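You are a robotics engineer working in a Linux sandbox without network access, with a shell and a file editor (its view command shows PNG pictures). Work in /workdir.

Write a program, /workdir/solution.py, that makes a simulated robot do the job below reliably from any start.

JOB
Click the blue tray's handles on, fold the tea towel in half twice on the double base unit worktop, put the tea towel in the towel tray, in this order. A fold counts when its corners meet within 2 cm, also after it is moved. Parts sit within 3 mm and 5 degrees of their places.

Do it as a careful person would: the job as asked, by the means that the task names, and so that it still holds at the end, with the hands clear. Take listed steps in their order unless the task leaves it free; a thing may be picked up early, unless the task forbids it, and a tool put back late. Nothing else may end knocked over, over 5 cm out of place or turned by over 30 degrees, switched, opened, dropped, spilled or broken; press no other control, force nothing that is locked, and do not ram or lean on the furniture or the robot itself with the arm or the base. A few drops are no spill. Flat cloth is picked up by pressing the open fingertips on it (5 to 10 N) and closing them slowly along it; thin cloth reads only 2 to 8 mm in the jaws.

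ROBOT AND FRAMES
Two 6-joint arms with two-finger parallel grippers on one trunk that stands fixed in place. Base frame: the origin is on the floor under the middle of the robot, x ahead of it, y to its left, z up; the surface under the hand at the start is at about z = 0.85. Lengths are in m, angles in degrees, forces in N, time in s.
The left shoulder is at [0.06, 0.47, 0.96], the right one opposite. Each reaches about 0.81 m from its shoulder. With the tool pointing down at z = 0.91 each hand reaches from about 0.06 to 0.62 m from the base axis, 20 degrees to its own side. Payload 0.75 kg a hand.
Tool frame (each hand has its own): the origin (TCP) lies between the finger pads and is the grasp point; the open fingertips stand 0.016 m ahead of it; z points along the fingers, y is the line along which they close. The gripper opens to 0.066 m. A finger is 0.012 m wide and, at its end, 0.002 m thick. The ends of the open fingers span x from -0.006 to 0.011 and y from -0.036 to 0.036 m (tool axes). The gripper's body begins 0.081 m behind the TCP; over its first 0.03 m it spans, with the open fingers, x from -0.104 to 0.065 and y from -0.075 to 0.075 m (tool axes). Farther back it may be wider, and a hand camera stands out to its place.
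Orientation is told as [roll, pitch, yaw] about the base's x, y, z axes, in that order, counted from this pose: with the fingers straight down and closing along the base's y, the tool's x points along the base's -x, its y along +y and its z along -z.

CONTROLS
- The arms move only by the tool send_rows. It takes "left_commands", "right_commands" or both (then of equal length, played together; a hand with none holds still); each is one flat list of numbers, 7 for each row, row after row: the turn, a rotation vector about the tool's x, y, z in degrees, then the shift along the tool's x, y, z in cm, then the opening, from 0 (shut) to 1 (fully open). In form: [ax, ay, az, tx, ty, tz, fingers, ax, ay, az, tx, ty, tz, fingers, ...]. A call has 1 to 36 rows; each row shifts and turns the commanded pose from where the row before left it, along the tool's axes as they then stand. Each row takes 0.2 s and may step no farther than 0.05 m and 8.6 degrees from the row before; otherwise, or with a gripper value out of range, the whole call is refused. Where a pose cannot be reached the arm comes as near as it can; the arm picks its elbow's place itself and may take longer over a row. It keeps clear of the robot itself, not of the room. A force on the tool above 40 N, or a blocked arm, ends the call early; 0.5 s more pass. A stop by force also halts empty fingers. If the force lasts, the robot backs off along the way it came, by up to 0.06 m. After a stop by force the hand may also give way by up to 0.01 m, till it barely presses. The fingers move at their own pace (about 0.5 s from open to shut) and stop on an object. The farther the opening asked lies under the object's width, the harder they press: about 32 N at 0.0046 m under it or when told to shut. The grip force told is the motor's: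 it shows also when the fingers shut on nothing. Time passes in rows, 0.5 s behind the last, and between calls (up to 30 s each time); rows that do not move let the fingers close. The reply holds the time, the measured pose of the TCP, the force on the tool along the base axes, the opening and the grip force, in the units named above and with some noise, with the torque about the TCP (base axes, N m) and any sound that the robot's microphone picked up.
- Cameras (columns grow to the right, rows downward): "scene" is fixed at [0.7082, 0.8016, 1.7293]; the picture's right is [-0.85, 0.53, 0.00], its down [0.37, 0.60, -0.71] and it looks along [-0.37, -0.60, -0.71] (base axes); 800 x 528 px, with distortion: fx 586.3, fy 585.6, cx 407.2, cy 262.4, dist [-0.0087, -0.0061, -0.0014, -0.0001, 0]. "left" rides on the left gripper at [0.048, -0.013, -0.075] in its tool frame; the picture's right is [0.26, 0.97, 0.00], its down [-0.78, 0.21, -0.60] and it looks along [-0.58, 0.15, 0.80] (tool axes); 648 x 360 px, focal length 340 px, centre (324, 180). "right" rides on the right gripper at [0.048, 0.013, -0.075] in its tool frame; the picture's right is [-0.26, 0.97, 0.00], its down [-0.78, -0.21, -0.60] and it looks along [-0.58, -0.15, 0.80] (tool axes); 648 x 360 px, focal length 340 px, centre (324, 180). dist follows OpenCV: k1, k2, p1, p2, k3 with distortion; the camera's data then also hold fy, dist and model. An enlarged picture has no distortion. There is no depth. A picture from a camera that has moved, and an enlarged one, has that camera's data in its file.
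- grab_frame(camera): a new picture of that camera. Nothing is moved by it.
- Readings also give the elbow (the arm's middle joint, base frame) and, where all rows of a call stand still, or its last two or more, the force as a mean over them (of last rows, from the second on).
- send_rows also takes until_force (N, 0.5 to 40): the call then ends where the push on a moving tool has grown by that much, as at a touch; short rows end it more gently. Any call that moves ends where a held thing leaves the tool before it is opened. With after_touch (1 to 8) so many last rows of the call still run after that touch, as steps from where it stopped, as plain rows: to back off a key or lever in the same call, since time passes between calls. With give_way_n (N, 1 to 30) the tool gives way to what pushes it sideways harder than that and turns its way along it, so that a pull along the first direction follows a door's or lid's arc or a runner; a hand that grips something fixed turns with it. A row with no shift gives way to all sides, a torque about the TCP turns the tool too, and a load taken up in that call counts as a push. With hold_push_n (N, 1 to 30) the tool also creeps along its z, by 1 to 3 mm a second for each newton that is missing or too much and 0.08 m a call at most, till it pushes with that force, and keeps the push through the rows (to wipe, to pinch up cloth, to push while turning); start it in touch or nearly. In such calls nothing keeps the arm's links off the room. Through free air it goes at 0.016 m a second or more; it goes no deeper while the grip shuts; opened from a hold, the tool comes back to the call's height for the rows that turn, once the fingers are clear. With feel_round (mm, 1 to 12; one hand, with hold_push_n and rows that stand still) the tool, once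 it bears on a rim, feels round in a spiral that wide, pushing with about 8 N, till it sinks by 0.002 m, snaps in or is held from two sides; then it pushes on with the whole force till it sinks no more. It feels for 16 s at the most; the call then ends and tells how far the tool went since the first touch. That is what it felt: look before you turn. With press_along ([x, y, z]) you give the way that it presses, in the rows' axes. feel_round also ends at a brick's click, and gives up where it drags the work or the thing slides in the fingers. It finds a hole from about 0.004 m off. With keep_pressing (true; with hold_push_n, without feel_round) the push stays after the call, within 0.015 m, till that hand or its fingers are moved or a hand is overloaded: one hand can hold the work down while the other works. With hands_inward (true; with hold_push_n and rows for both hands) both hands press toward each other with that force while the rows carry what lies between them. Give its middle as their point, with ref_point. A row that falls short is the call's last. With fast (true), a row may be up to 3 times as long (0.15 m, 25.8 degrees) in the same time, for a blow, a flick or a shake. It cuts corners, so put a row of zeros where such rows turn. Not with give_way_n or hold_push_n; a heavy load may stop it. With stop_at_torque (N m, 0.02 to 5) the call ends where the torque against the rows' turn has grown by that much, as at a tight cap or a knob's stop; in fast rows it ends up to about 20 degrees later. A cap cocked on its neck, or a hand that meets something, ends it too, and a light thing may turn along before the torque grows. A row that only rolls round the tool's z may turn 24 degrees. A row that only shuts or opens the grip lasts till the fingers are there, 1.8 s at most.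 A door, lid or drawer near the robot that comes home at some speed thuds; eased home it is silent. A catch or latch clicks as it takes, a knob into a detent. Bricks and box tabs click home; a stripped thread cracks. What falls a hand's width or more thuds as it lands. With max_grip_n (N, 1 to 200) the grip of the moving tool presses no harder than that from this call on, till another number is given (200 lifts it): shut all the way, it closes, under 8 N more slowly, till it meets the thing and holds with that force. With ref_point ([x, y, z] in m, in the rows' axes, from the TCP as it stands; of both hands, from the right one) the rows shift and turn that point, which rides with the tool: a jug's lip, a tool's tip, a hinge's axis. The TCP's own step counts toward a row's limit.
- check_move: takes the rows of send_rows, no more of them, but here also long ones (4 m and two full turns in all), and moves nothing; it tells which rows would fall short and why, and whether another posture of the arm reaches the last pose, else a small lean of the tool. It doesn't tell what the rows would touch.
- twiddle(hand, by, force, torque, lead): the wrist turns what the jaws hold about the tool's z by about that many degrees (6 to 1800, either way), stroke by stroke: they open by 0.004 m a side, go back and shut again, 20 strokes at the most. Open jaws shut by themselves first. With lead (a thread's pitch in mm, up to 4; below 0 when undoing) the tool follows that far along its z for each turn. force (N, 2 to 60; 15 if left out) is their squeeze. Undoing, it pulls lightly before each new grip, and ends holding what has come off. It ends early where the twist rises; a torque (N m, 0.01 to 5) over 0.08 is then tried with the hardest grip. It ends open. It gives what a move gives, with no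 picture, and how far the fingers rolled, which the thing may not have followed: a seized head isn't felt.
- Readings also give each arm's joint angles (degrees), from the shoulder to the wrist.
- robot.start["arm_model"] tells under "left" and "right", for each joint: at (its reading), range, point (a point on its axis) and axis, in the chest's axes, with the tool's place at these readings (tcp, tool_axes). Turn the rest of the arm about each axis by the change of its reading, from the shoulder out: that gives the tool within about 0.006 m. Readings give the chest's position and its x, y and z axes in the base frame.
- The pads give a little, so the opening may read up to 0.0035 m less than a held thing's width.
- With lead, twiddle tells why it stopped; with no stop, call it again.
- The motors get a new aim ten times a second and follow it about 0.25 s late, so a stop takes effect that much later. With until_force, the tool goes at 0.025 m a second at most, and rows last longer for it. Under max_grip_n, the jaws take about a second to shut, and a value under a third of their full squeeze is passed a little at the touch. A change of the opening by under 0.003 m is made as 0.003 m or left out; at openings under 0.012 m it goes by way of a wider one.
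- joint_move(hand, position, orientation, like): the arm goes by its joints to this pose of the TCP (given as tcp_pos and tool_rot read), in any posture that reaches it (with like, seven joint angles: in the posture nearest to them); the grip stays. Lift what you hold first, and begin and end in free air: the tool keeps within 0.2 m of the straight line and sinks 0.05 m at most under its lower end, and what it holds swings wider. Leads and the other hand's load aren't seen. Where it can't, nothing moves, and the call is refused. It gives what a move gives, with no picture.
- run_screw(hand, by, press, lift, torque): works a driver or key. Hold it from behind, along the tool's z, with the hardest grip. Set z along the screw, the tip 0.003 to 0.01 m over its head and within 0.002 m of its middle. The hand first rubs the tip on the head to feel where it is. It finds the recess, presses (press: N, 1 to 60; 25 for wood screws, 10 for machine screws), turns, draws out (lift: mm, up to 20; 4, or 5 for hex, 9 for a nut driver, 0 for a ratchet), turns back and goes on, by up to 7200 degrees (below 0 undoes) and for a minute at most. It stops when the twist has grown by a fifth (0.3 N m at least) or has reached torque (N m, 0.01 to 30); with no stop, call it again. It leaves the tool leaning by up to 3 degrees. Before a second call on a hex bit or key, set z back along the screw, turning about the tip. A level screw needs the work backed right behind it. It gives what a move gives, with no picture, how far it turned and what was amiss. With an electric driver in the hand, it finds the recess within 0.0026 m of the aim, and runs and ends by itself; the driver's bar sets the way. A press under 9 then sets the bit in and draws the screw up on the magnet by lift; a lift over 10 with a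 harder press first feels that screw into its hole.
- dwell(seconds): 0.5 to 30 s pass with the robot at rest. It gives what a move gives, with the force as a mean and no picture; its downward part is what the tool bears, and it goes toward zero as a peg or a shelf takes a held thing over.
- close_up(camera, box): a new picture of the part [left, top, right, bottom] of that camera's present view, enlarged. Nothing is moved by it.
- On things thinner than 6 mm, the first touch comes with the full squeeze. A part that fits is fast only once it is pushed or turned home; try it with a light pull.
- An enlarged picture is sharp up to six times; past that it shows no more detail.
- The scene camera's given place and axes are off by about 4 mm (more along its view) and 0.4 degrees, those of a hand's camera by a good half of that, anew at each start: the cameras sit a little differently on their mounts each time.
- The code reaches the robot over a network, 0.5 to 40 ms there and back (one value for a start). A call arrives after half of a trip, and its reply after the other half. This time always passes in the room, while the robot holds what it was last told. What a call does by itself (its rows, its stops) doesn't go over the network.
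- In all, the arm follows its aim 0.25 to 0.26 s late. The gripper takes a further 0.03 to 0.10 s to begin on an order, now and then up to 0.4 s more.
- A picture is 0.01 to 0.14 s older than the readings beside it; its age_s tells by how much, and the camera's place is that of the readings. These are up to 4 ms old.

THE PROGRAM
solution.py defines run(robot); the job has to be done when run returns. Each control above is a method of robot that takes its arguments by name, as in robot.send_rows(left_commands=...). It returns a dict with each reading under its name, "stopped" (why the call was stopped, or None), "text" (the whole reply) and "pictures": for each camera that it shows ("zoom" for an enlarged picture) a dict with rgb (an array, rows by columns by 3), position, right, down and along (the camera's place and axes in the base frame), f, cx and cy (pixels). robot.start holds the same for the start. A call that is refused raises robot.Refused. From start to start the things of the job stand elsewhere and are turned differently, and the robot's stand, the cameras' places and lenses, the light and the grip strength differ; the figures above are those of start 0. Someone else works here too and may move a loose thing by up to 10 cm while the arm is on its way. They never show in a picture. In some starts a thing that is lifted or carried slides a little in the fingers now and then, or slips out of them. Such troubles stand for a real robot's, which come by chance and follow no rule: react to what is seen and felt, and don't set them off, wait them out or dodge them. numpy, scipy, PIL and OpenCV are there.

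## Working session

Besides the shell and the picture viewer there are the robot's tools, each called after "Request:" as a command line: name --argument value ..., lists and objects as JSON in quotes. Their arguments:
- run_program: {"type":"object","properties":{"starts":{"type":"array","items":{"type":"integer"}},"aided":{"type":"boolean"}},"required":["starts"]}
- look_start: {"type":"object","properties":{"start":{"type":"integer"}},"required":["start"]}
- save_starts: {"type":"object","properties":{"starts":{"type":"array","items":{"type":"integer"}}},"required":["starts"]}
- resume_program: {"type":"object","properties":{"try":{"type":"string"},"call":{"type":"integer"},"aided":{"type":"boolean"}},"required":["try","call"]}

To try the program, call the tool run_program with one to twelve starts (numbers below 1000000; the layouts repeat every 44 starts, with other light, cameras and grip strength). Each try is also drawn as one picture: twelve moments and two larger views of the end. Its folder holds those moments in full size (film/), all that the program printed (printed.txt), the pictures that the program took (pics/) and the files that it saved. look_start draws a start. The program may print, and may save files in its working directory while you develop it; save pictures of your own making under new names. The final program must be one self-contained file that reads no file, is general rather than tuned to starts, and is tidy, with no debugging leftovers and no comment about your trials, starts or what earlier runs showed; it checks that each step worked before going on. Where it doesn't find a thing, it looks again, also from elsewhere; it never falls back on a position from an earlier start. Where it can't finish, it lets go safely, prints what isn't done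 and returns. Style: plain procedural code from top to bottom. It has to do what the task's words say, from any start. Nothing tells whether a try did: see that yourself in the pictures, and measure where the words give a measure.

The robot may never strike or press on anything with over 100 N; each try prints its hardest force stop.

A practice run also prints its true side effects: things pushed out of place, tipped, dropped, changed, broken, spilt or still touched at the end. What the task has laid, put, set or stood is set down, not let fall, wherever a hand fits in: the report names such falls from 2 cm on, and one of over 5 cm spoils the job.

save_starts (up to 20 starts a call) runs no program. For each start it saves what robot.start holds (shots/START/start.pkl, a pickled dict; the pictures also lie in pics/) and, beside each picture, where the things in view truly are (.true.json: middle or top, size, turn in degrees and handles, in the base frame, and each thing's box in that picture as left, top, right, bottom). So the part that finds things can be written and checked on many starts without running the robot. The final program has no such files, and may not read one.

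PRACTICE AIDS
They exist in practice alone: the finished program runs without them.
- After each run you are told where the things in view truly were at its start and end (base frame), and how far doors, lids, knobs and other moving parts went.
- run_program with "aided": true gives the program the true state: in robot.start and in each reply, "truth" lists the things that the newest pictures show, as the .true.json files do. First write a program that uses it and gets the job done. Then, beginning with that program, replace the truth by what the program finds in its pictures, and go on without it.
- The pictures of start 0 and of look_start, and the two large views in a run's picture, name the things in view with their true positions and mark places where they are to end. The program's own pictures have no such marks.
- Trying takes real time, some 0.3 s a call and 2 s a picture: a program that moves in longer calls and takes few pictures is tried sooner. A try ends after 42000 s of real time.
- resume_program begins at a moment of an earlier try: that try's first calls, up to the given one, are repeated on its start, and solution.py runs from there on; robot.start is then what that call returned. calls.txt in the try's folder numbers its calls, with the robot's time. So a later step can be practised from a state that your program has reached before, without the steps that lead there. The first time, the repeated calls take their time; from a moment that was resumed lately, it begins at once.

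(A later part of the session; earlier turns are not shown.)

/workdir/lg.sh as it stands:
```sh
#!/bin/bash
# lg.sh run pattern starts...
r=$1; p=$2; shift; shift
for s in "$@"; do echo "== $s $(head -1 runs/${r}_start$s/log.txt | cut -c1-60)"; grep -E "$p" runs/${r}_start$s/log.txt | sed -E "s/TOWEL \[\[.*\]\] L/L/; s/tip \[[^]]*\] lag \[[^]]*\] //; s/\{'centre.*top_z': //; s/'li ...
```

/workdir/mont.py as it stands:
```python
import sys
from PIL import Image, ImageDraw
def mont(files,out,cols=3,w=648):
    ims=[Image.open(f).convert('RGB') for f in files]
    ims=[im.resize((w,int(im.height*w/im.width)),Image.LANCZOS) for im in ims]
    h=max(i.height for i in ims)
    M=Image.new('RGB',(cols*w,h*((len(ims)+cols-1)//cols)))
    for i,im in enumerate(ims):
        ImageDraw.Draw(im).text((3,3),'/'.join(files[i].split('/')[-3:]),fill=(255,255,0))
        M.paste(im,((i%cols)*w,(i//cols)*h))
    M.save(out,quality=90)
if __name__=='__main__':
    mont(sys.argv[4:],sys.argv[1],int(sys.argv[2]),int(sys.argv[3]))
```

Request:
run_program --starts '[0,44,88,132,176,220,264,308,352,396,440,484]' --aided true

```text
start 0: the program ran to its end; ended at 29 s after 33 calls; force stops 0; side effects: none; picture: runs/014_start0/film.png
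truly, at the start (base frame, m): towel tray middle [0.385, -0.274, 0.876], turned -87.0 degrees; tray handle middle [0.372, -0.219, 0.877], turned -91.0 degrees; tray handle middle [0.377, -0.309, 0.877], turned -83.0 degrees; tea towel middle [0.467, 0.098, 0.851], its own corners [[0.305, 0.292, 0.855], [0.31, -0.071, 0.854], [0.611, -0.084, 0.852], [0.606, 0.28, 0.851]], 100% lying open; double base unit worktop top [0.598, 0.235, 0.85], turned -90.0 degrees; cloth tray top [0.385, -0.274, 0.854], turned -87.0 degrees; kettle switch middle [0.6, -0.319, 0.888], turned to 0.0 degrees (shut 0.0, open 14.0); mug middle [0.59, -0.49, 0.897], turned -120.0 degrees; kettle lid middle [0.709, -0.303, 1.065], turned to -0.0 degrees (shut 0.0, open 82.0); electric kettle middle [0.699, -0.33, 0.964], turned -110.0 degrees; kettle base middle [0.71, -0.3, 0.861], turned -110.0 degrees; tumbler middle [0.62, -0.65, 0.896], turned -90.0 degrees
truly, at the end (base frame, m): towel tray middle [0.385, -0.274, 0.876], turned -87.0 degrees; tray handle middle [0.372, -0.219, 0.877], turned -91.0 degrees; tray handle middle [0.377, -0.309, 0.877], turned -83.0 degrees; tea towel middle [0.352, 0.083, 0.854], its own corners [[0.309, 0.272, 0.858], [0.333, -0.088, 0.853], [0.298, -0.094, 0.852], [0.29, 0.267, 0.851]], 51% lying open; double base unit worktop top [0.598, 0.235, 0.85], turned -90.0 degrees; cloth tray top [0.385, -0.274, 0.854], turned -87.0 degrees; steel mixing bowl middle [0.43, 0.44, 0.912], turned -90.0 degrees; kettle switch middle [0.6, -0.319, 0.888], turned to 0.0 degrees (shut 0.0, open 14.0); kettle lid middle [0.709, -0.303, 1.065], turned to -0.0 degrees (shut 0.0, open 82.0); mug middle [0.59, -0.49, 0.897], turned -120.0 degrees
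truly, parts that move: kettle switch turns from 0 (shut) to 14 (open) degrees: 0 at the start, 0 to 0 on the way, 0 at the end; kettle lid turns from 0 (shut) to 82 (open) degrees: -0 at the start, -0 to -0 on the way, -0 at the end; food waste caddy lid turns from 0 (shut) to 108 (open) degrees: -0 at the start, -0 to -0 on the way, -0 at the end; left double base unit door turns from 0 (shut) to 108 (open) degrees: 0 at the start, 0 to 0 on the way, 0 at the end; food waste caddy handle turns from -94 (shut) to 94 (open) degrees: -94 at the start, -94 to -94 on the way, -94 at the end

start 44: the program ran to its end; ended at 26 s after 33 calls; force stops 0; side effects: none; picture: runs/014_start44/film.png
truly, at the start (base frame, m): towel tray middle [0.385, -0.274, 0.876], turned -87.0 degrees; tray handle middle [0.372, -0.22, 0.877], turned -91.0 degrees; tray handle middle [0.377, -0.309, 0.877], turned -83.0 degrees; tea towel middle [0.467, 0.098, 0.851], its own corners [[0.305, 0.292, 0.855], [0.31, -0.071, 0.854], [0.611, -0.084, 0.852], [0.606, 0.28, 0.851]], 100% lying open; double base unit worktop top [0.598, 0.235, 0.85], turned -90.0 degrees; cloth tray top [0.385, -0.274, 0.854], turned -87.0 degrees; kettle switch middle [0.6, -0.319, 0.888], turned to 0.0 degrees (shut 0.0, open 14.0); kettle lid middle [0.709, -0.304, 1.065], turned to -0.0 degrees (shut 0.0, open 82.0); mug middle [0.59, -0.49, 0.897], turned -120.0 degrees; electric kettle middle [0.699, -0.33, 0.964], turned -110.0 degrees; kettle base middle [0.71, -0.3, 0.861], turned -110.0 degrees; top drawer middle [0.528, -0.425, 0.726], slid to 0.0 (shut 0.0, open 0.565)
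truly, at the end (base frame, m): towel tray middle [0.385, -0.274, 0.876], turned -87.0 degrees; tray handle middle [0.372, -0.22, 0.877], turned -91.0 degrees; tray handle middle [0.377, -0.309, 0.877], turned -83.0 degrees; tea towel middle [0.35, 0.084, 0.854], its own corners [[0.302, 0.271, 0.863], [0.319, -0.086, 0.853], [0.297, -0.089, 0.852], [0.279, 0.268, 0.853]], 51% lying open; double base unit worktop top [0.598, 0.235, 0.85], turned -90.0 degrees; cloth tray top [0.385, -0.274, 0.854], turned -87.0 degrees; steel mixing bowl middle [0.43, 0.44, 0.912], turned -90.0 degrees; kettle switch middle [0.6, -0.319, 0.888], turned to 0.0 degrees (shut 0.0, open 14.0); kettle lid middle [0.709, -0.304, 1.065], turned to -0.0 degrees (shut 0.0, open 82.0); mug middle [0.59, -0.49, 0.897], turned -120.0 degrees
truly, parts that move: kettle switch turns from 0 (shut) to 14 (open) degrees: 0 at the start, 0 to 0 on the way, 0 at the end; kettle lid turns from 0 (shut) to 82 (open) degrees: -0 at the start, -0 to -0 on the way, -0 at the end; top drawer slides from 0 (shut) to 565 (open) mm: 0 at the start, 0 to 0 on the way, 0 at the end; food waste caddy lid turns from 0 (shut) to 108 (open) degrees: -0 at the start, -0 to -0 on the way, -0 at the end; right double base unit door turns from 0 (shut) to 108 (open) degrees: 0 at the start, 0 to 0 on the way, 0 at the end; left double base unit door turns from 0 (shut) to 108 (open) degrees: 0 at the start, 0 to 0 on the way, 0 at the end; food waste caddy handle turns from -94 (shut) to 94 (open) degrees: -94 at the start, -94 to -94 on the way, -94 at the end

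start 88: the program ran to its end; ended at 28 s after 33 calls; force stops 0; side effects: none; picture: runs/014_start88/film.png
truly, at the start (base frame, m): towel tray middle [0.385, -0.274, 0.876], turned -87.0 degrees; tray handle middle [0.372, -0.22, 0.877], turned -91.0 degrees; tray handle middle [0.377, -0.309, 0.877], turned -83.0 degrees; tea towel middle [0.467, 0.098, 0.851], its own corners [[0.305, 0.292, 0.855], [0.31, -0.071, 0.854], [0.611, -0.084, 0.852], [0.606, 0.28, 0.851]], 100% lying open; double base unit worktop top [0.598, 0.235, 0.85], turned -90.0 degrees; cloth tray top [0.385, -0.274, 0.854], turned -87.0 degrees; kettle switch middle [0.6, -0.319, 0.888], turned to 0.0 degrees (shut 0.0, open 14.0); kettle lid middle [0.709, -0.304, 1.065], turned to -0.0 degrees (shut 0.0, open 82.0); mug middle [0.59, -0.49, 0.897], turned -120.0 degrees; electric kettle middle [0.699, -0.33, 0.964], turned -110.0 degrees; steel mixing bowl middle [0.43, 0.44, 0.912], turned -90.0 degrees
truly, at the end (base frame, m): towel tray middle [0.385, -0.274, 0.876], turned -87.0 degrees; tray handle middle [0.372, -0.22, 0.877], turned -91.0 degrees; tray handle middle [0.377, -0.309, 0.877], turned -83.0 degrees; tea towel middle [0.355, 0.078, 0.854], its own corners [[0.321, 0.267, 0.859], [0.344, -0.088, 0.852], [0.312, -0.096, 0.853], [0.293, 0.264, 0.851]], 52% lying open; double base unit worktop top [0.598, 0.235, 0.85], turned -90.0 degrees; cloth tray top [0.385, -0.274, 0.854], turned -87.0 degrees; steel mixing bowl middle [0.43, 0.44, 0.912], turned -90.0 degrees; kettle switch middle [0.6, -0.319, 0.888], turned to 0.0 degrees (shut 0.0, open 14.0); kettle lid middle [0.709, -0.304, 1.065], turned to -0.0 degrees (shut 0.0, open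 82.0); mug middle [0.59, -0.49, 0.897], turned -120.0 degrees
truly, parts that move: kettle switch turns from 0 (shut) to 14 (open) degrees: 0 at the start, 0 to 0 on the way, 0 at the end; kettle lid turns from 0 (shut) to 82 (open) degrees: -0 at the start, -0 to -0 on the way, -0 at the end; food waste caddy lid turns from 0 (shut) to 108 (open) degrees: -0 at the start, -0 to -0 on the way, -0 at the end; food waste caddy handle turns from -94 (shut) to 94 (open) degrees: -94 at the start, -94 to -94 on the way, -94 at the end

start 132: the program ran to its end; ended at 27 s after 33 calls; force stops 0; side effects: none; picture: runs/014_start132/film.png
truly, at the start (base frame, m): towel tray middle [0.385, -0.274, 0.876], turned -87.0 degrees; tray handle middle [0.372, -0.22, 0.877], turned -91.0 degrees; tray handle middle [0.377, -0.309, 0.877], turned -83.0 degrees; tea towel middle [0.467, 0.098, 0.851], its own corners [[0.305, 0.292, 0.855], [0.31, -0.071, 0.854], [0.611, -0.084, 0.852], [0.606, 0.28, 0.851]], 100% lying open; double base unit worktop top [0.598, 0.235, 0.85], turned -90.0 degrees; cloth tray top [0.385, -0.274, 0.854], turned -87.0 degrees; kettle switch middle [0.6, -0.319, 0.888], turned to 0.0 degrees (shut 0.0, open 14.0)
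truly, at the end (base frame, m): towel tray middle [0.385, -0.274, 0.876], turned -87.0 degrees; tray handle middle [0.372, -0.22, 0.877], turned -91.0 degrees; tray handle middle [0.377, -0.309, 0.877], turned -83.0 degrees; tea towel middle [0.345, 0.085, 0.855], its own corners [[0.317, 0.265, 0.854], [0.331, -0.082, 0.853], [0.293, -0.09, 0.853], [0.288, 0.27, 0.852]], 49% lying open; double base unit worktop top [0.598, 0.235, 0.85], turned -90.0 degrees; cloth tray top [0.385, -0.274, 0.854], turned -87.0 degrees; steel mixing bowl middle [0.43, 0.44, 0.912], turned -90.0 degrees; kettle switch middle [0.6, -0.319, 0.888], turned to 0.0 degrees (shut 0.0, open 14.0); kettle lid middle [0.709, -0.304, 1.065], turned to -0.0 degrees (shut 0.0, open 82.0); mug middle [0.59, -0.49, 0.897], turned -120.0 degrees; electric kettle middle [0.699, -0.33, 0.964], turned -110.0 degrees
truly, parts that move: kettle switch turns from 0 (shut) to 14 (open) degrees: 0 at the start, 0 to 0 on the way, 0 at the end; food waste caddy lid turns from 0 (shut) to 108 (open) degrees: -0 at the start, -0 to -0 on the way, -0 at the end; kettle lid turns from 0 (shut) to 82 (open) degrees: -0 at the start, -0 to -0 on the way, -0 at the end; food waste caddy handle turns from -94 (shut) to 94 (open) degrees: -94 at the start, -94 to -94 on the way, -94 at the end

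start 176: the program ran to its end; ended at 27 s after 33 calls; force stops 0; side effects: none; picture: runs/014_start176/film.png
truly, at the start (base frame, m): towel tray middle [0.385, -0.274, 0.876], turned -87.0 degrees; tray handle middle [0.372, -0.22, 0.877], turned -91.0 degrees; tray handle middle [0.377, -0.309, 0.877], turned -83.0 degrees; tea towel middle [0.467, 0.098, 0.851], its own corners [[0.305, 0.292, 0.855], [0.31, -0.071, 0.854], [0.611, -0.084, 0.852], [0.606, 0.28, 0.851]], 100% lying open; double base unit worktop top [0.598, 0.235, 0.85], turned -90.0 degrees; cloth tray top [0.385, -0.274, 0.854], turned -87.0 degrees; kettle switch middle [0.6, -0.319, 0.888], turned to 0.0 degrees (shut 0.0, open 14.0); kettle lid middle [0.709, -0.304, 1.065], turned to -0.0 degrees (shut 0.0, open 82.0)
truly, at the end (base frame, m): towel tray middle [0.385, -0.274, 0.876], turned -87.0 degrees; tray handle middle [0.372, -0.22, 0.877], turned -91.0 degrees; tray handle middle [0.377, -0.309, 0.877], turned -83.0 degrees; tea towel middle [0.353, 0.076, 0.856], its own corners [[0.328, 0.254, 0.857], [0.354, -0.095, 0.852], [0.305, -0.097, 0.853], [0.297, 0.263, 0.852]], 49% lying open; double base unit worktop top [0.598, 0.235, 0.85], turned -90.0 degrees; cloth tray top [0.385, -0.274, 0.854], turned -87.0 degrees; steel mixing bowl middle [0.43, 0.44, 0.912], turned -90.0 degrees; kettle switch middle [0.6, -0.319, 0.888], turned to 0.0 degrees (shut 0.0, open 14.0); kettle lid middle [0.709, -0.304, 1.065], turned to -0.0 degrees (shut 0.0, open 82.0); mug middle [0.59, -0.49, 0.897], turned -120.0 degrees; electric kettle middle [0.699, -0.33, 0.964], turned -110.0 degrees
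truly, parts that move: kettle switch turns from 0 (shut) to 14 (open) degrees: 0 at the start, 0 to 0 on the way, 0 at the end; kettle lid turns from 0 (shut) to 82 (open) degrees: -0 at the start, -0 to -0 on the way, -0 at the end; food waste caddy lid turns from 0 (shut) to 108 (open) degrees: -0 at the start, -0 to -0 on the way, -0 at the end; food waste caddy handle turns from -94 (shut) to 94 (open) degrees: -94 at the start, -94 to -94 on the way, -94 at the end

start 220: the program ran to its end; ended at 28 s after 33 calls; force stops 0; side effects: none; picture: runs/014_start220/film.png
truly, at the start (base frame, m): towel tray middle [0.385, -0.274, 0.876], turned -87.0 degrees; tray handle middle [0.372, -0.219, 0.877], turned -91.0 degrees; tray handle middle [0.377, -0.309, 0.877], turned -83.0 degrees; tea towel middle [0.467, 0.098, 0.851], its own corners [[0.305, 0.292, 0.855], [0.31, -0.071, 0.854], [0.611, -0.084, 0.852], [0.606, 0.28, 0.851]], 100% lying open; double base unit worktop top [0.598, 0.235, 0.85], turned -90.0 degrees; cloth tray top [0.385, -0.274, 0.854], turned -87.0 degrees; kettle switch middle [0.6, -0.319, 0.888], turned to 0.0 degrees (shut 0.0, open 14.0); mug middle [0.59, -0.49, 0.897], turned -120.0 degrees; electric kettle middle [0.699, -0.33, 0.964], turned -110.0 degrees
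truly, at the end (base frame, m): towel tray middle [0.385, -0.274, 0.876], turned -87.0 degrees; tray handle middle [0.372, -0.219, 0.877], turned -91.0 degrees; tray handle middle [0.377, -0.309, 0.877], turned -83.0 degrees; tea towel middle [0.345, 0.084, 0.854], its own corners [[0.299, 0.268, 0.858], [0.343, -0.084, 0.852], [0.303, -0.09, 0.853], [0.275, 0.269, 0.854]], 49% lying open; double base unit worktop top [0.598, 0.235, 0.85], turned -90.0 degrees; cloth tray top [0.385, -0.274, 0.854], turned -87.0 degrees; steel mixing bowl middle [0.43, 0.44, 0.912], turned -90.0 degrees; kettle switch middle [0.6, -0.319, 0.888], turned to 0.0 degrees (shut 0.0, open 14.0); kettle lid middle [0.709, -0.303, 1.065], turned to -0.0 degrees (shut 0.0, open 82.0); mug middle [0.59, -0.49, 0.897], turned -120.0 degrees
truly, parts that move: kettle switch turns from 0 (shut) to 14 (open) degrees: 0 at the start, 0 to 0 on the way, 0 at the end; food waste caddy lid turns from 0 (shut) to 108 (open) degrees: -0 at the start, -0 to -0 on the way, -0 at the end; right double base unit door turns from 0 (shut) to 108 (open) degrees: 0 at the start, 0 to 0 on the way, 0 at the end; left double base unit door turns from 0 (shut) to 108 (open) degrees: 0 at the start, 0 to 0 on the way, 0 at the end; top drawer slides from 0 (shut) to 565 (open) mm: 0 at the start, 0 to 0 on the way, 0 at the end; food waste caddy handle turns from -94 (shut) to 94 (open) degrees: -94 at the start, -94 to -94 on the way, -94 at the end; kettle lid turns from 0 (shut) to 82 (open) degrees: -0 at the start, -0 to -0 on the way, -0 at the end

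start 264: the program ran to its end; ended at 26 s after 33 calls; force stops 0; side effects: none; picture: runs/014_start264/film.png
truly, at the start (base frame, m): towel tray middle [0.385, -0.274, 0.876], turned -87.0 degrees; tray handle middle [0.372, -0.219, 0.877], turned -91.0 degrees; tray handle middle [0.377, -0.309, 0.877], turned -83.0 degrees; tea towel middle [0.467, 0.098, 0.851], its own corners [[0.305, 0.292, 0.855], [0.31, -0.071, 0.854], [0.611, -0.084, 0.852], [0.606, 0.28, 0.851]], 100% lying open; double base unit worktop top [0.598, 0.235, 0.85], turned -90.0 degrees; cloth tray top [0.385, -0.274, 0.854], turned -87.0 degrees; kettle switch middle [0.6, -0.319, 0.888], turned to 0.0 degrees (shut 0.0, open 14.0); kettle lid middle [0.709, -0.303, 1.065], turned to -0.0 degrees (shut 0.0, open 82.0); mug middle [0.59, -0.49, 0.897], turned -120.0 degrees; electric kettle middle [0.699, -0.33, 0.964], turned -110.0 degrees; steel mixing bowl middle [0.43, 0.44, 0.912], turned -90.0 degrees; kettle base middle [0.71, -0.3, 0.861], turned -110.0 degrees
truly, at the end (base frame, m): towel tray middle [0.385, -0.274, 0.876], turned -87.0 degrees; tray handle middle [0.372, -0.219, 0.877], turned -91.0 degrees; tray handle middle [0.377, -0.309, 0.877], turned -83.0 degrees; tea towel middle [0.335, 0.049, 0.853], its own corners [[0.329, 0.243, 0.865], [0.246, -0.09, 0.859], [0.234, -0.101, 0.811], [0.331, 0.235, 0.851]], 52% lying open; double base unit worktop top [0.598, 0.235, 0.85], turned -90.0 degrees; cloth tray top [0.385, -0.274, 0.854], turned -87.0 degrees; steel mixing bowl middle [0.43, 0.44, 0.912], turned -90.0 degrees; kettle switch middle [0.6, -0.319, 0.888], turned to 0.0 degrees (shut 0.0, open 14.0); kettle lid middle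 [0.709, -0.303, 1.065], turned to -0.0 degrees (shut 0.0, open 82.0); mug middle [0.59, -0.49, 0.897], turned -120.0 degrees
truly, parts that move: kettle switch turns from 0 (shut) to 14 (open) degrees: 0 at the start, 0 to 0 on the way, 0 at the end; kettle lid turns from 0 (shut) to 82 (open) degrees: -0 at the start, -0 to -0 on the way, -0 at the end; food waste caddy lid turns from 0 (shut) to 108 (open) degrees: -0 at the start, -0 to -0 on the way, -0 at the end; food waste caddy handle turns from -94 (shut) to 94 (open) degrees: -94 at the start, -94 to -94 on the way, -94 at the end

start 308: the program ran to its end; ended at 26 s after 33 calls; force stops 0; side effects: none; picture: runs/014_start308/film.png
truly, at the start (base frame, m): towel tray middle [0.385, -0.274, 0.876], turned -87.0 degrees; tray handle middle [0.372, -0.22, 0.877], turned -91.0 degrees; tray handle middle [0.377, -0.309, 0.877], turned -83.0 degrees; tea towel middle [0.467, 0.098, 0.851], its own corners [[0.305, 0.292, 0.855], [0.31, -0.071, 0.854], [0.611, -0.084, 0.852], [0.606, 0.28, 0.851]], 100% lying open; double base unit worktop top [0.598, 0.235, 0.85], turned -90.0 degrees; cloth tray top [0.385, -0.274, 0.854], turned -87.0 degrees; kettle switch middle [0.6, -0.319, 0.888], turned to 0.0 degrees (shut 0.0, open 14.0)
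truly, at the end (base frame, m): towel tray middle [0.385, -0.274, 0.876], turned -87.0 degrees; tray handle middle [0.372, -0.22, 0.877], turned -91.0 degrees; tray handle middle [0.377, -0.309, 0.877], turned -83.0 degrees; tea towel middle [0.357, 0.074, 0.854], its own corners [[0.298, 0.246, 0.876], [0.313, -0.087, 0.857], [0.296, -0.102, 0.851], [0.296, 0.258, 0.853]], 50% lying open; double base unit worktop top [0.598, 0.235, 0.85], turned -90.0 degrees; cloth tray top [0.385, -0.274, 0.854], turned -87.0 degrees; steel mixing bowl middle [0.43, 0.44, 0.912], turned -90.0 degrees; kettle switch middle [0.6, -0.319, 0.888], turned to 0.0 degrees (shut 0.0, open 14.0); kettle lid middle [0.709, -0.304, 1.065], turned to -0.0 degrees (shut 0.0, open 82.0); mug middle [0.59, -0.49, 0.897], turned -120.0 degrees
truly, parts that move: kettle switch turns from 0 (shut) to 14 (open) degrees: 0 at the start, 0 to 0 on the way, 0 at the end; food waste caddy lid turns from 0 (shut) to 108 (open) degrees: -0 at the start, -0 to -0 on the way, -0 at the end; kettle lid turns from 0 (shut) to 82 (open) degrees: -0 at the start, -0 to -0 on the way, -0 at the end; food waste caddy handle turns from -94 (shut) to 94 (open) degrees: -94 at the start, -94 to -94 on the way, -94 at the end

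start 352: the program ran to its end; ended at 25 s after 33 calls; force stops 0; side effects: none; picture: runs/014_start352/film.png
truly, at the start (base frame, m): towel tray middle [0.385, -0.274, 0.876], turned -87.0 degrees; tray handle middle [0.372, -0.22, 0.877], turned -91.0 degrees; tray handle middle [0.377, -0.309, 0.877], turned -83.0 degrees; tea towel middle [0.467, 0.098, 0.851], its own corners [[0.305, 0.292, 0.855], [0.31, -0.071, 0.854], [0.611, -0.084, 0.852], [0.606, 0.28, 0.851]], 100% lying open; double base unit worktop top [0.598, 0.235, 0.85], turned -90.0 degrees; cloth tray top [0.385, -0.274, 0.854], turned -87.0 degrees; kettle switch middle [0.6, -0.319, 0.888], turned to 0.0 degrees (shut 0.0, open 14.0); kettle lid middle [0.709, -0.304, 1.065], turned to -0.0 degrees (shut 0.0, open 82.0); mug middle [0.59, -0.49, 0.897], turned -120.0 degrees; electric kettle middle [0.699, -0.33, 0.964], turned -110.0 degrees; steel mixing bowl middle [0.43, 0.44, 0.912], turned -90.0 degrees
truly, at the end (base frame, m): towel tray middle [0.385, -0.274, 0.876], turned -87.0 degrees; tray handle middle [0.372, -0.22, 0.877], turned -91.0 degrees; tray handle middle [0.377, -0.309, 0.877], turned -83.0 degrees; tea towel middle [0.361, 0.069, 0.853], its own corners [[0.32, 0.262, 0.857], [0.272, -0.088, 0.867], [0.256, -0.092, 0.854], [0.338, 0.264, 0.853]], 53% lying open; double base unit worktop top [0.598, 0.235, 0.85], turned -90.0 degrees; cloth tray top [0.385, -0.274, 0.854], turned -87.0 degrees; steel mixing bowl middle [0.451, 0.475, 0.912], turned -100.0 degrees; kettle switch middle [0.6, -0.319, 0.888], turned to 0.0 degrees (shut 0.0, open 14.0); kettle lid middle [0.709, -0.304, 1.065], turned to -0.0 degrees (shut 0.0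, open 82.0); mug middle [0.59, -0.49, 0.897], turned -120.0 degrees; electric kettle middle [0.699, -0.33, 0.964], turned -110.0 degrees
truly, parts that move: kettle switch turns from 0 (shut) to 14 (open) degrees: 0 at the start, 0 to 0 on the way, 0 at the end; kettle lid turns from 0 (shut) to 82 (open) degrees: -0 at the start, -0 to -0 on the way, -0 at the end; food waste caddy lid turns from 0 (shut) to 108 (open) degrees: -0 at the start, -0 to -0 on the way, -0 at the end; left double base unit door turns from 0 (shut) to 108 (open) degrees: 0 at the start, 0 to 0 on the way, 0 at the end; food waste caddy handle turns from -94 (shut) to 94 (open) degrees: -94 at the start, -94 to -94 on the way, -94 at the end

start 396: the program ran to its end; ended at 26 s after 33 calls; force stops 0; side effects: none; picture: runs/014_start396/film.png
truly, at the start (base frame, m): towel tray middle [0.385, -0.274, 0.876], turned -87.0 degrees; tray handle middle [0.372, -0.219, 0.877], turned -91.0 degrees; tray handle middle [0.377, -0.309, 0.877], turned -83.0 degrees; tea towel middle [0.467, 0.098, 0.851], its own corners [[0.305, 0.292, 0.855], [0.31, -0.071, 0.854], [0.611, -0.084, 0.852], [0.606, 0.28, 0.851]], 100% lying open; double base unit worktop top [0.598, 0.235, 0.85], turned -90.0 degrees; cloth tray top [0.385, -0.274, 0.854], turned -87.0 degrees; kettle switch middle [0.6, -0.319, 0.888], turned to 0.0 degrees (shut 0.0, open 14.0); mug middle [0.59, -0.49, 0.897], turned -120.0 degrees; kettle lid middle [0.709, -0.303, 1.065], turned to -0.0 degrees (shut 0.0, open 82.0); electric kettle middle [0.699, -0.33, 0.964], turned -110.0 degrees; kettle base middle [0.71, -0.3, 0.861], turned -110.0 degrees; tumbler middle [0.62, -0.65, 0.896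], turned -90.0 degrees; steel mixing bowl middle [0.43, 0.44, 0.912], turned -90.0 degrees
truly, at the end (base frame, m): towel tray middle [0.385, -0.274, 0.876], turned -87.0 degrees; tray handle middle [0.372, -0.219, 0.877], turned -91.0 degrees; tray handle middle [0.377, -0.309, 0.877], turned -83.0 degrees; tea towel middle [0.366, 0.074, 0.853], its own corners [[0.308, 0.266, 0.861], [0.279, -0.089, 0.857], [0.269, -0.092, 0.853], [0.33, 0.267, 0.853]], 53% lying open; double base unit worktop top [0.598, 0.235, 0.85], turned -90.0 degrees; cloth tray top [0.385, -0.274, 0.854], turned -87.0 degrees; steel mixing bowl middle [0.432, 0.449, 0.912], turned -94.0 degrees; kettle switch middle [0.6, -0.319, 0.888], turned to 0.0 degrees (shut 0.0, open 14.0); kettle lid middle [0.709, -0.303, 1.065], turned to -0.0 degrees (shut 0.0, open 82.0); mug middle [0.59, -0.49, 0.897], turned -120.0 degrees; electric kettle middle [0.699, -0.33, 0.964], turned -110.0 degrees
truly, parts that move: kettle switch turns from 0 (shut) to 14 (open) degrees: 0 at the start, 0 to 0 on the way, 0 at the end; kettle lid turns from 0 (shut) to 82 (open) degrees: -0 at the start, -0 to -0 on the way, -0 at the end; food waste caddy lid turns from 0 (shut) to 108 (open) degrees: -0 at the start, -0 to -0 on the way, -0 at the end; left double base unit door turns from 0 (shut) to 108 (open) degrees: 0 at the start, 0 to 0 on the way, 0 at the end; food waste caddy handle turns from -94 (shut) to 94 (open) degrees: -94 at the start, -94 to -94 on the way, -94 at the end

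start 440: the program ran to its end; ended at 25 s after 33 calls; force stops 0; side effects: none; picture: runs/014_start440/film.png
truly, at the start (base frame, m): towel tray middle [0.385, -0.274, 0.876], turned -87.0 degrees; tray handle middle [0.372, -0.219, 0.877], turned -91.0 degrees; tray handle middle [0.377, -0.309, 0.877], turned -83.0 degrees; tea towel middle [0.467, 0.098, 0.851], its own corners [[0.305, 0.292, 0.855], [0.31, -0.071, 0.854], [0.611, -0.084, 0.852], [0.606, 0.28, 0.851]], 100% lying open; double base unit worktop top [0.598, 0.235, 0.85], turned -90.0 degrees; cloth tray top [0.385, -0.274, 0.854], turned -87.0 degrees; kettle switch middle [0.6, -0.319, 0.888], turned to 0.0 degrees (shut 0.0, open 14.0); kettle lid middle [0.709, -0.303, 1.065], turned to -0.0 degrees (shut 0.0, open 82.0); electric kettle middle [0.699, -0.33, 0.964], turned -110.0 degrees; mug middle [0.59, -0.49, 0.897], turned -120.0 degrees; kettle base middle [0.71, -0.3, 0.861], turned -110.0 degrees
truly, at the end (base frame, m): towel tray middle [0.385, -0.274, 0.876], turned -87.0 degrees; tray handle middle [0.372, -0.219, 0.877], turned -91.0 degrees; tray handle middle [0.377, -0.309, 0.877], turned -83.0 degrees; tea towel middle [0.371, 0.079, 0.853], its own corners [[0.314, 0.261, 0.859], [0.294, -0.069, 0.853], [0.285, -0.096, 0.853], [0.317, 0.267, 0.853]], 54% lying open; double base unit worktop top [0.598, 0.235, 0.85], turned -90.0 degrees; cloth tray top [0.385, -0.274, 0.854], turned -87.0 degrees; steel mixing bowl middle [0.43, 0.44, 0.912], turned -90.0 degrees; kettle switch middle [0.6, -0.319, 0.888], turned to 0.0 degrees (shut 0.0, open 14.0); kettle lid middle [0.709, -0.303, 1.065], turned to -0.0 degrees (shut 0.0, open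 82.0); mug middle [0.59, -0.49, 0.897], turned -120.0 degrees; electric kettle middle [0.699, -0.33, 0.964], turned -110.0 degrees
truly, parts that move: kettle switch turns from 0 (shut) to 14 (open) degrees: 0 at the start, 0 to 0 on the way, 0 at the end; kettle lid turns from 0 (shut) to 82 (open) degrees: -0 at the start, -0 to -0 on the way, -0 at the end; food waste caddy lid turns from 0 (shut) to 108 (open) degrees: -0 at the start, -0 to -0 on the way, -0 at the end; left double base unit door turns from 0 (shut) to 108 (open) degrees: 0 at the start, 0 to 0 on the way, 0 at the end; food waste caddy handle turns from -94 (shut) to 94 (open) degrees: -94 at the start, -94 to -94 on the way, -94 at the end

start 484: the program ran to its end; ended at 27 s after 33 calls; force stops 0; side effects: none; picture: runs/014_start484/film.png
truly, at the start (base frame, m): towel tray middle [0.385, -0.274, 0.876], turned -87.0 degrees; tray handle middle [0.372, -0.22, 0.877], turned -91.0 degrees; tray handle middle [0.377, -0.309, 0.877], turned -83.0 degrees; tea towel middle [0.467, 0.098, 0.851], its own corners [[0.305, 0.292, 0.855], [0.31, -0.071, 0.854], [0.611, -0.084, 0.852], [0.606, 0.28, 0.851]], 100% lying open; double base unit worktop top [0.598, 0.235, 0.85], turned -90.0 degrees; cloth tray top [0.385, -0.274, 0.854], turned -87.0 degrees; kettle switch middle [0.6, -0.319, 0.888], turned to 0.0 degrees (shut 0.0, open 14.0); kettle lid middle [0.709, -0.304, 1.065], turned to -0.0 degrees (shut 0.0, open 82.0); mug middle [0.59, -0.49, 0.897], turned -120.0 degrees; electric kettle middle [0.699, -0.33, 0.964], turned -110.0 degrees
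truly, at the end (base frame, m): towel tray middle [0.385, -0.274, 0.876], turned -87.0 degrees; tray handle middle [0.372, -0.22, 0.877], turned -91.0 degrees; tray handle middle [0.377, -0.309, 0.877], turned -83.0 degrees; tea towel middle [0.405, 0.095, 0.855], its own corners [[0.32, 0.252, 0.86], [0.378, -0.061, 0.87], [0.366, -0.071, 0.853], [0.325, 0.277, 0.853]], 54% lying open; double base unit worktop top [0.598, 0.235, 0.85], turned -90.0 degrees; cloth tray top [0.385, -0.274, 0.854], turned -87.0 degrees; steel mixing bowl middle [0.43, 0.44, 0.912], turned -90.0 degrees; kettle switch middle [0.6, -0.319, 0.888], turned to 0.0 degrees (shut 0.0, open 14.0); kettle lid middle [0.709, -0.304, 1.065], turned to -0.0 degrees (shut 0.0, open 82.0); mug middle [0.59, -0.49, 0.897], turned -120.0 degrees
truly, parts that move: kettle switch turns from 0 (shut) to 14 (open) degrees: 0 at the start, 0 to 0 on the way, 0 at the end; kettle lid turns from 0 (shut) to 82 (open) degrees: -0 at the start, -0 to -0 on the way, -0 at the end; food waste caddy lid turns from 0 (shut) to 108 (open) degrees: -0 at the start, -0 to -0 on the way, -0 at the end; food waste caddy handle turns from -94 (shut) to 94 (open) degrees: -94 at the start, -94 to -94 on the way, -94 at the end
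```

```bash
cd /workdir; ./lg.sh 014 "RES" 0 44 88 132 176 220 264 308 352 396 440 484 | sed -E 's/^[0-9.]+ //'; for s in 0 88 308 352 440; do echo $s;  grep -E "TOWEL" runs/014_start$s/log.txt | sed -E "s/ L \[.*//; s/TOWEL//; s/0\.//g; s/, / /g"; done
```

```text
== 0 0.0 X -6 32 12 6
RES left miss [19. -5.  7.] landing [19. -6. -4.] low moved [0. 0. 0.] press err [-0.  1.  1.]
RES right miss [35.  6.  1.] landing [32.  5. -6.] low moved [0. 0. 0.] press err [ 2. -2.  3.]
== 44 0.0 X -6 32 12 14
RES left miss [23. -3. 10.] landing [19. -5. -5.] low moved [-3. -0. -2.] press err [1. 1. 2.]
RES right miss [22.  3.  1.] landing [ 20.   3. -16.] low moved [0. 0. 1.] press err [-0. -0.  3.]
== 88 0.0 X 8 42 12 6
RES left miss [28. -3.  8.] landing [28. -4. -3.] low moved [0. 0. 0.] press err [-1.  1.  2.]
RES right miss [32.  8. -1.] landing [29.  6. -9.] low moved [0. 0. 0.] press err [-0. -0.  3.]
== 132 0.0 X 8 42 12 14
RES left miss [29.  5.  2.] landing [ 28.   3. -14.] low moved [0. 0. 0.] press err [-1.  1.  2.]
RES right miss [38.  7.  0.] landing [ 38.   6. -17.] low moved [0. 0. 0.] press err [-1. -0.  3.]
== 176 0.0 X 12 48 20 6
RES left miss [31.  9.  5.] landing [31.  8. -3.] low moved [0. 0. 0.] press err [-0. -0.  1.]
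RES right miss [49.  1. -1.] landing [ 48.   0. -10.] low moved [0. 0. 0.] press err [-1.  0.  3.]
== 220 0.0 X -6 40 20 6
RES left miss [24.  1.  4.] landing [21. -2. -4.] low moved [-1. -0.  1.] press err [-0.  0.  2.]
RES right miss [40.  5. -1.] landing [ 39.   6. -10.] low moved [0. 0. 0.] press err [-1. -1.  4.]
== 264 0.0 D -6 32 0 6
RES left miss [-2. -8. 14.] landing [ 2. -5.  6.] low moved [2. 1. 0.] press err [0. 0. 1.]
RES right miss [12. 11. 48.] landing [14. 17.  0.] low moved [  4.   7. -22.] press err [ 1. -1.  5.]
== 308 0.0 D -6 32 0 14
RES left miss [ 2. 12. 23.] landing [-0. 11.  8.] low moved [-1.  1.  0.] press err [-0.  1.  1.]
RES right miss [17. 15.  6.] landing [13. 14. -5.] low moved [-4. -1.  0.] press err [ 1. -1.  5.]
== 352 0.0 K 0 36 24 6
RES left miss [-18.   2.   4.] landing [-8.  3. -5.] low moved [9. 9. 0.] press err [-1.  1.  3.]
RES right miss [16.  4. 13.] landing [ 5. -2.  9.] low moved [-10.  -6.   2.] press err [-0.  1.  7.]
== 396 0.0 K 0 36 24 14
RES left miss [-22.   1.   8.] landing [-13.   5.  -9.] low moved [7. 7. 0.] press err [-1. -0.  2.]
RES right miss [10.  3.  4.] landing [-1. -2. -6.] low moved [-11.  -4.   0.] press err [ 1. -1.  7.]
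== 440 0.0 Y 8 42 15 6
RES left miss [-3.  6.  6.] landing [-0.  6. -3.] low moved [3. 1. 0.] press err [0. 0. 2.]
RES right miss [ 9. 27.  0.] landing [ 1. 26. -8.] low moved [-6.  0.  0.] press err [ 1. -1.  6.]
== 484 0.0 Y -6 32 15 6
RES left miss [-5. 25.  7.] landing [-5. 24. -2.] low moved [0. 0. 0.] press err [0. 0. 2.]
RES right miss [12. 10. 17.] landing [ 8. 10. 10.] low moved [-2.  1.  0.] press err [1. 0. 6.]
0
14.3 pinched  [[321 291 854] [327 -069 85] [591 -086 852] [591 279 851]]
16.9 up  [[29 276 1.141] [293 -074 1.121] [297 -09 858] [298 272 866]]
19.7 half  [[457 276 955] [462 -076 944] [298 -093 852] [29 268 851]]
21.2 look8  [[39 27 932] [394 -087 927] [298 -094 852] [29 267 851]]
22.5 look4  [[351 266 898] [358 -089 883] [298 -094 852] [29 267 851]]
23.6 above  [[325 266 884] [333 -09 868] [298 -094 852] [29 267 851]]
24.8 down  [[324 265 863] [334 -088 852] [298 -094 852] [29 267 851]]
26.6 open  [[309 272 858] [333 -088 853] [298 -094 852] [29 267 851]]
28.6 FOLD1  [[309 272 858] [333 -088 853] [298 -094 852] [29 267 851]]
88
14.0 pinched  [[329 293 854] [325 -069 851] [595 -081 852] [589 284 851]]
16.6 up  [[299 279 1.129] [299 -07 1.104] [306 -096 859] [308 266 864]]
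19.4 half  [[457 279 945] [456 -07 923] [313 -096 853] [293 264 851]]
28 look8  [[402 267 932] [407 -09 921] [312 -096 853] [293 264 851]]
22.1 look4  [[362 267 898] [368 -09 877] [312 -096 853] [293 264 851]]
23.2 above  [[336 266 884] [344 -092 863] [312 -096 853] [293 264 851]]
24.4 down  [[336 265 862] [345 -088 852] [312 -096 853] [293 264 852]]
26.2 open  [[321 267 859] [344 -088 852] [312 -096 853] [293 264 851]]
28.2 FOLD1  [[321 267 859] [344 -088 852] [312 -096 853] [293 264 851]]
308
11.3 pinched  [[319 271 858] [317 -053 855] [599 -082 852] [592 282 851]]
13.9 up  [[279 255 1.154] [276 -058 1.139] [303 -096 866] [311 264 868]]
16.7 half  [[457 255 969] [459 -061 96] [305 -101 851] [298 259 851]]
18.1 look8  [[387 237 938] [388 -077 935] [305 -101 851] [298 259 853]]
19.3 look4  [[348 236 904] [35 -078 892] [305 -101 851] [298 259 853]]
24 above  [[323 235 889] [325 -079 877] [3 -101 851] [297 259 853]]
21.3 down  [[322 234 875] [318 -08 863] [296 -102 851] [297 258 853]]
23.1 open  [[298 246 876] [313 -087 857] [296 -102 851] [296 258 853]]
26.1 FOLD1  [[298 246 876] [313 -087 857] [296 -102 851] [296 258 853]]
352
11.5 pinched  [[305 28 859] [333 -05 872] [598 -084 852] [591 281 851]]
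14.1 up  [[26 274 1.151] [276 -076 1.148] [291 -077 87] [27 281 901]]
16.9 half  [[428 273 966] [449 -074 971] [29 -08 852] [318 281 853]]
18.3 look8  [[381 277 937] [369 -065 953] [285 -083 852] [322 28 853]]
19.5 look4  [[344 275 903] [327 -067 91] [281 -084 852] [325 278 853]]
27 above  [[323 27 892] [301 -07 895] [266 -086 852] [329 273 853]]
21.8 down  [[327 265 867] [288 -076 874] [255 -086 853] [337 266 853]]
23.5 open  [[32 262 857] [272 -088 867] [256 -092 854] [338 264 853]]
25.2 FOLD1  [[32 262 857] [272 -088 867] [256 -092 854] [338 264 853]]
440
11.6 pinched  [[307 266 852] [315 -045 853] [603 -086 852] [603 28 851]]
14.1 up  [[255 245 1.15] [261 -049 1.139] [298 -082 881] [241 273 9]]
16.9 half  [[438 243 961] [451 -053 959] [306 -092 853] [305 271 853]]
18.3 look8  [[368 237 924] [373 -063 931] [299 -094 853] [311 27 853]]
19.5 look4  [[334 235 89] [328 -065 888] [299 -094 853] [312 27 853]]
25 above  [[311 234 876] [304 -066 873] [291 -096 853] [314 268 853]]
21.6 down  [[312 231 854] [296 -066 857] [285 -096 853] [317 267 853]]
23.4 open  [[314 261 859] [294 -069 853] [285 -096 853] [317 267 853]]
25.3 FOLD1  [[314 261 859] [294 -069 853] [285 -096 853] [317 267 853]]
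```

```bash
cd /workdir && python3 mont.py v/a.jpg 5 380 $(for s in 0 88 308 352 440; do ls runs/014_start$s/pics/*zoom.png | sed -n '3p;5p;7p;8p;9p'; done)
```

```text
(no output)
```

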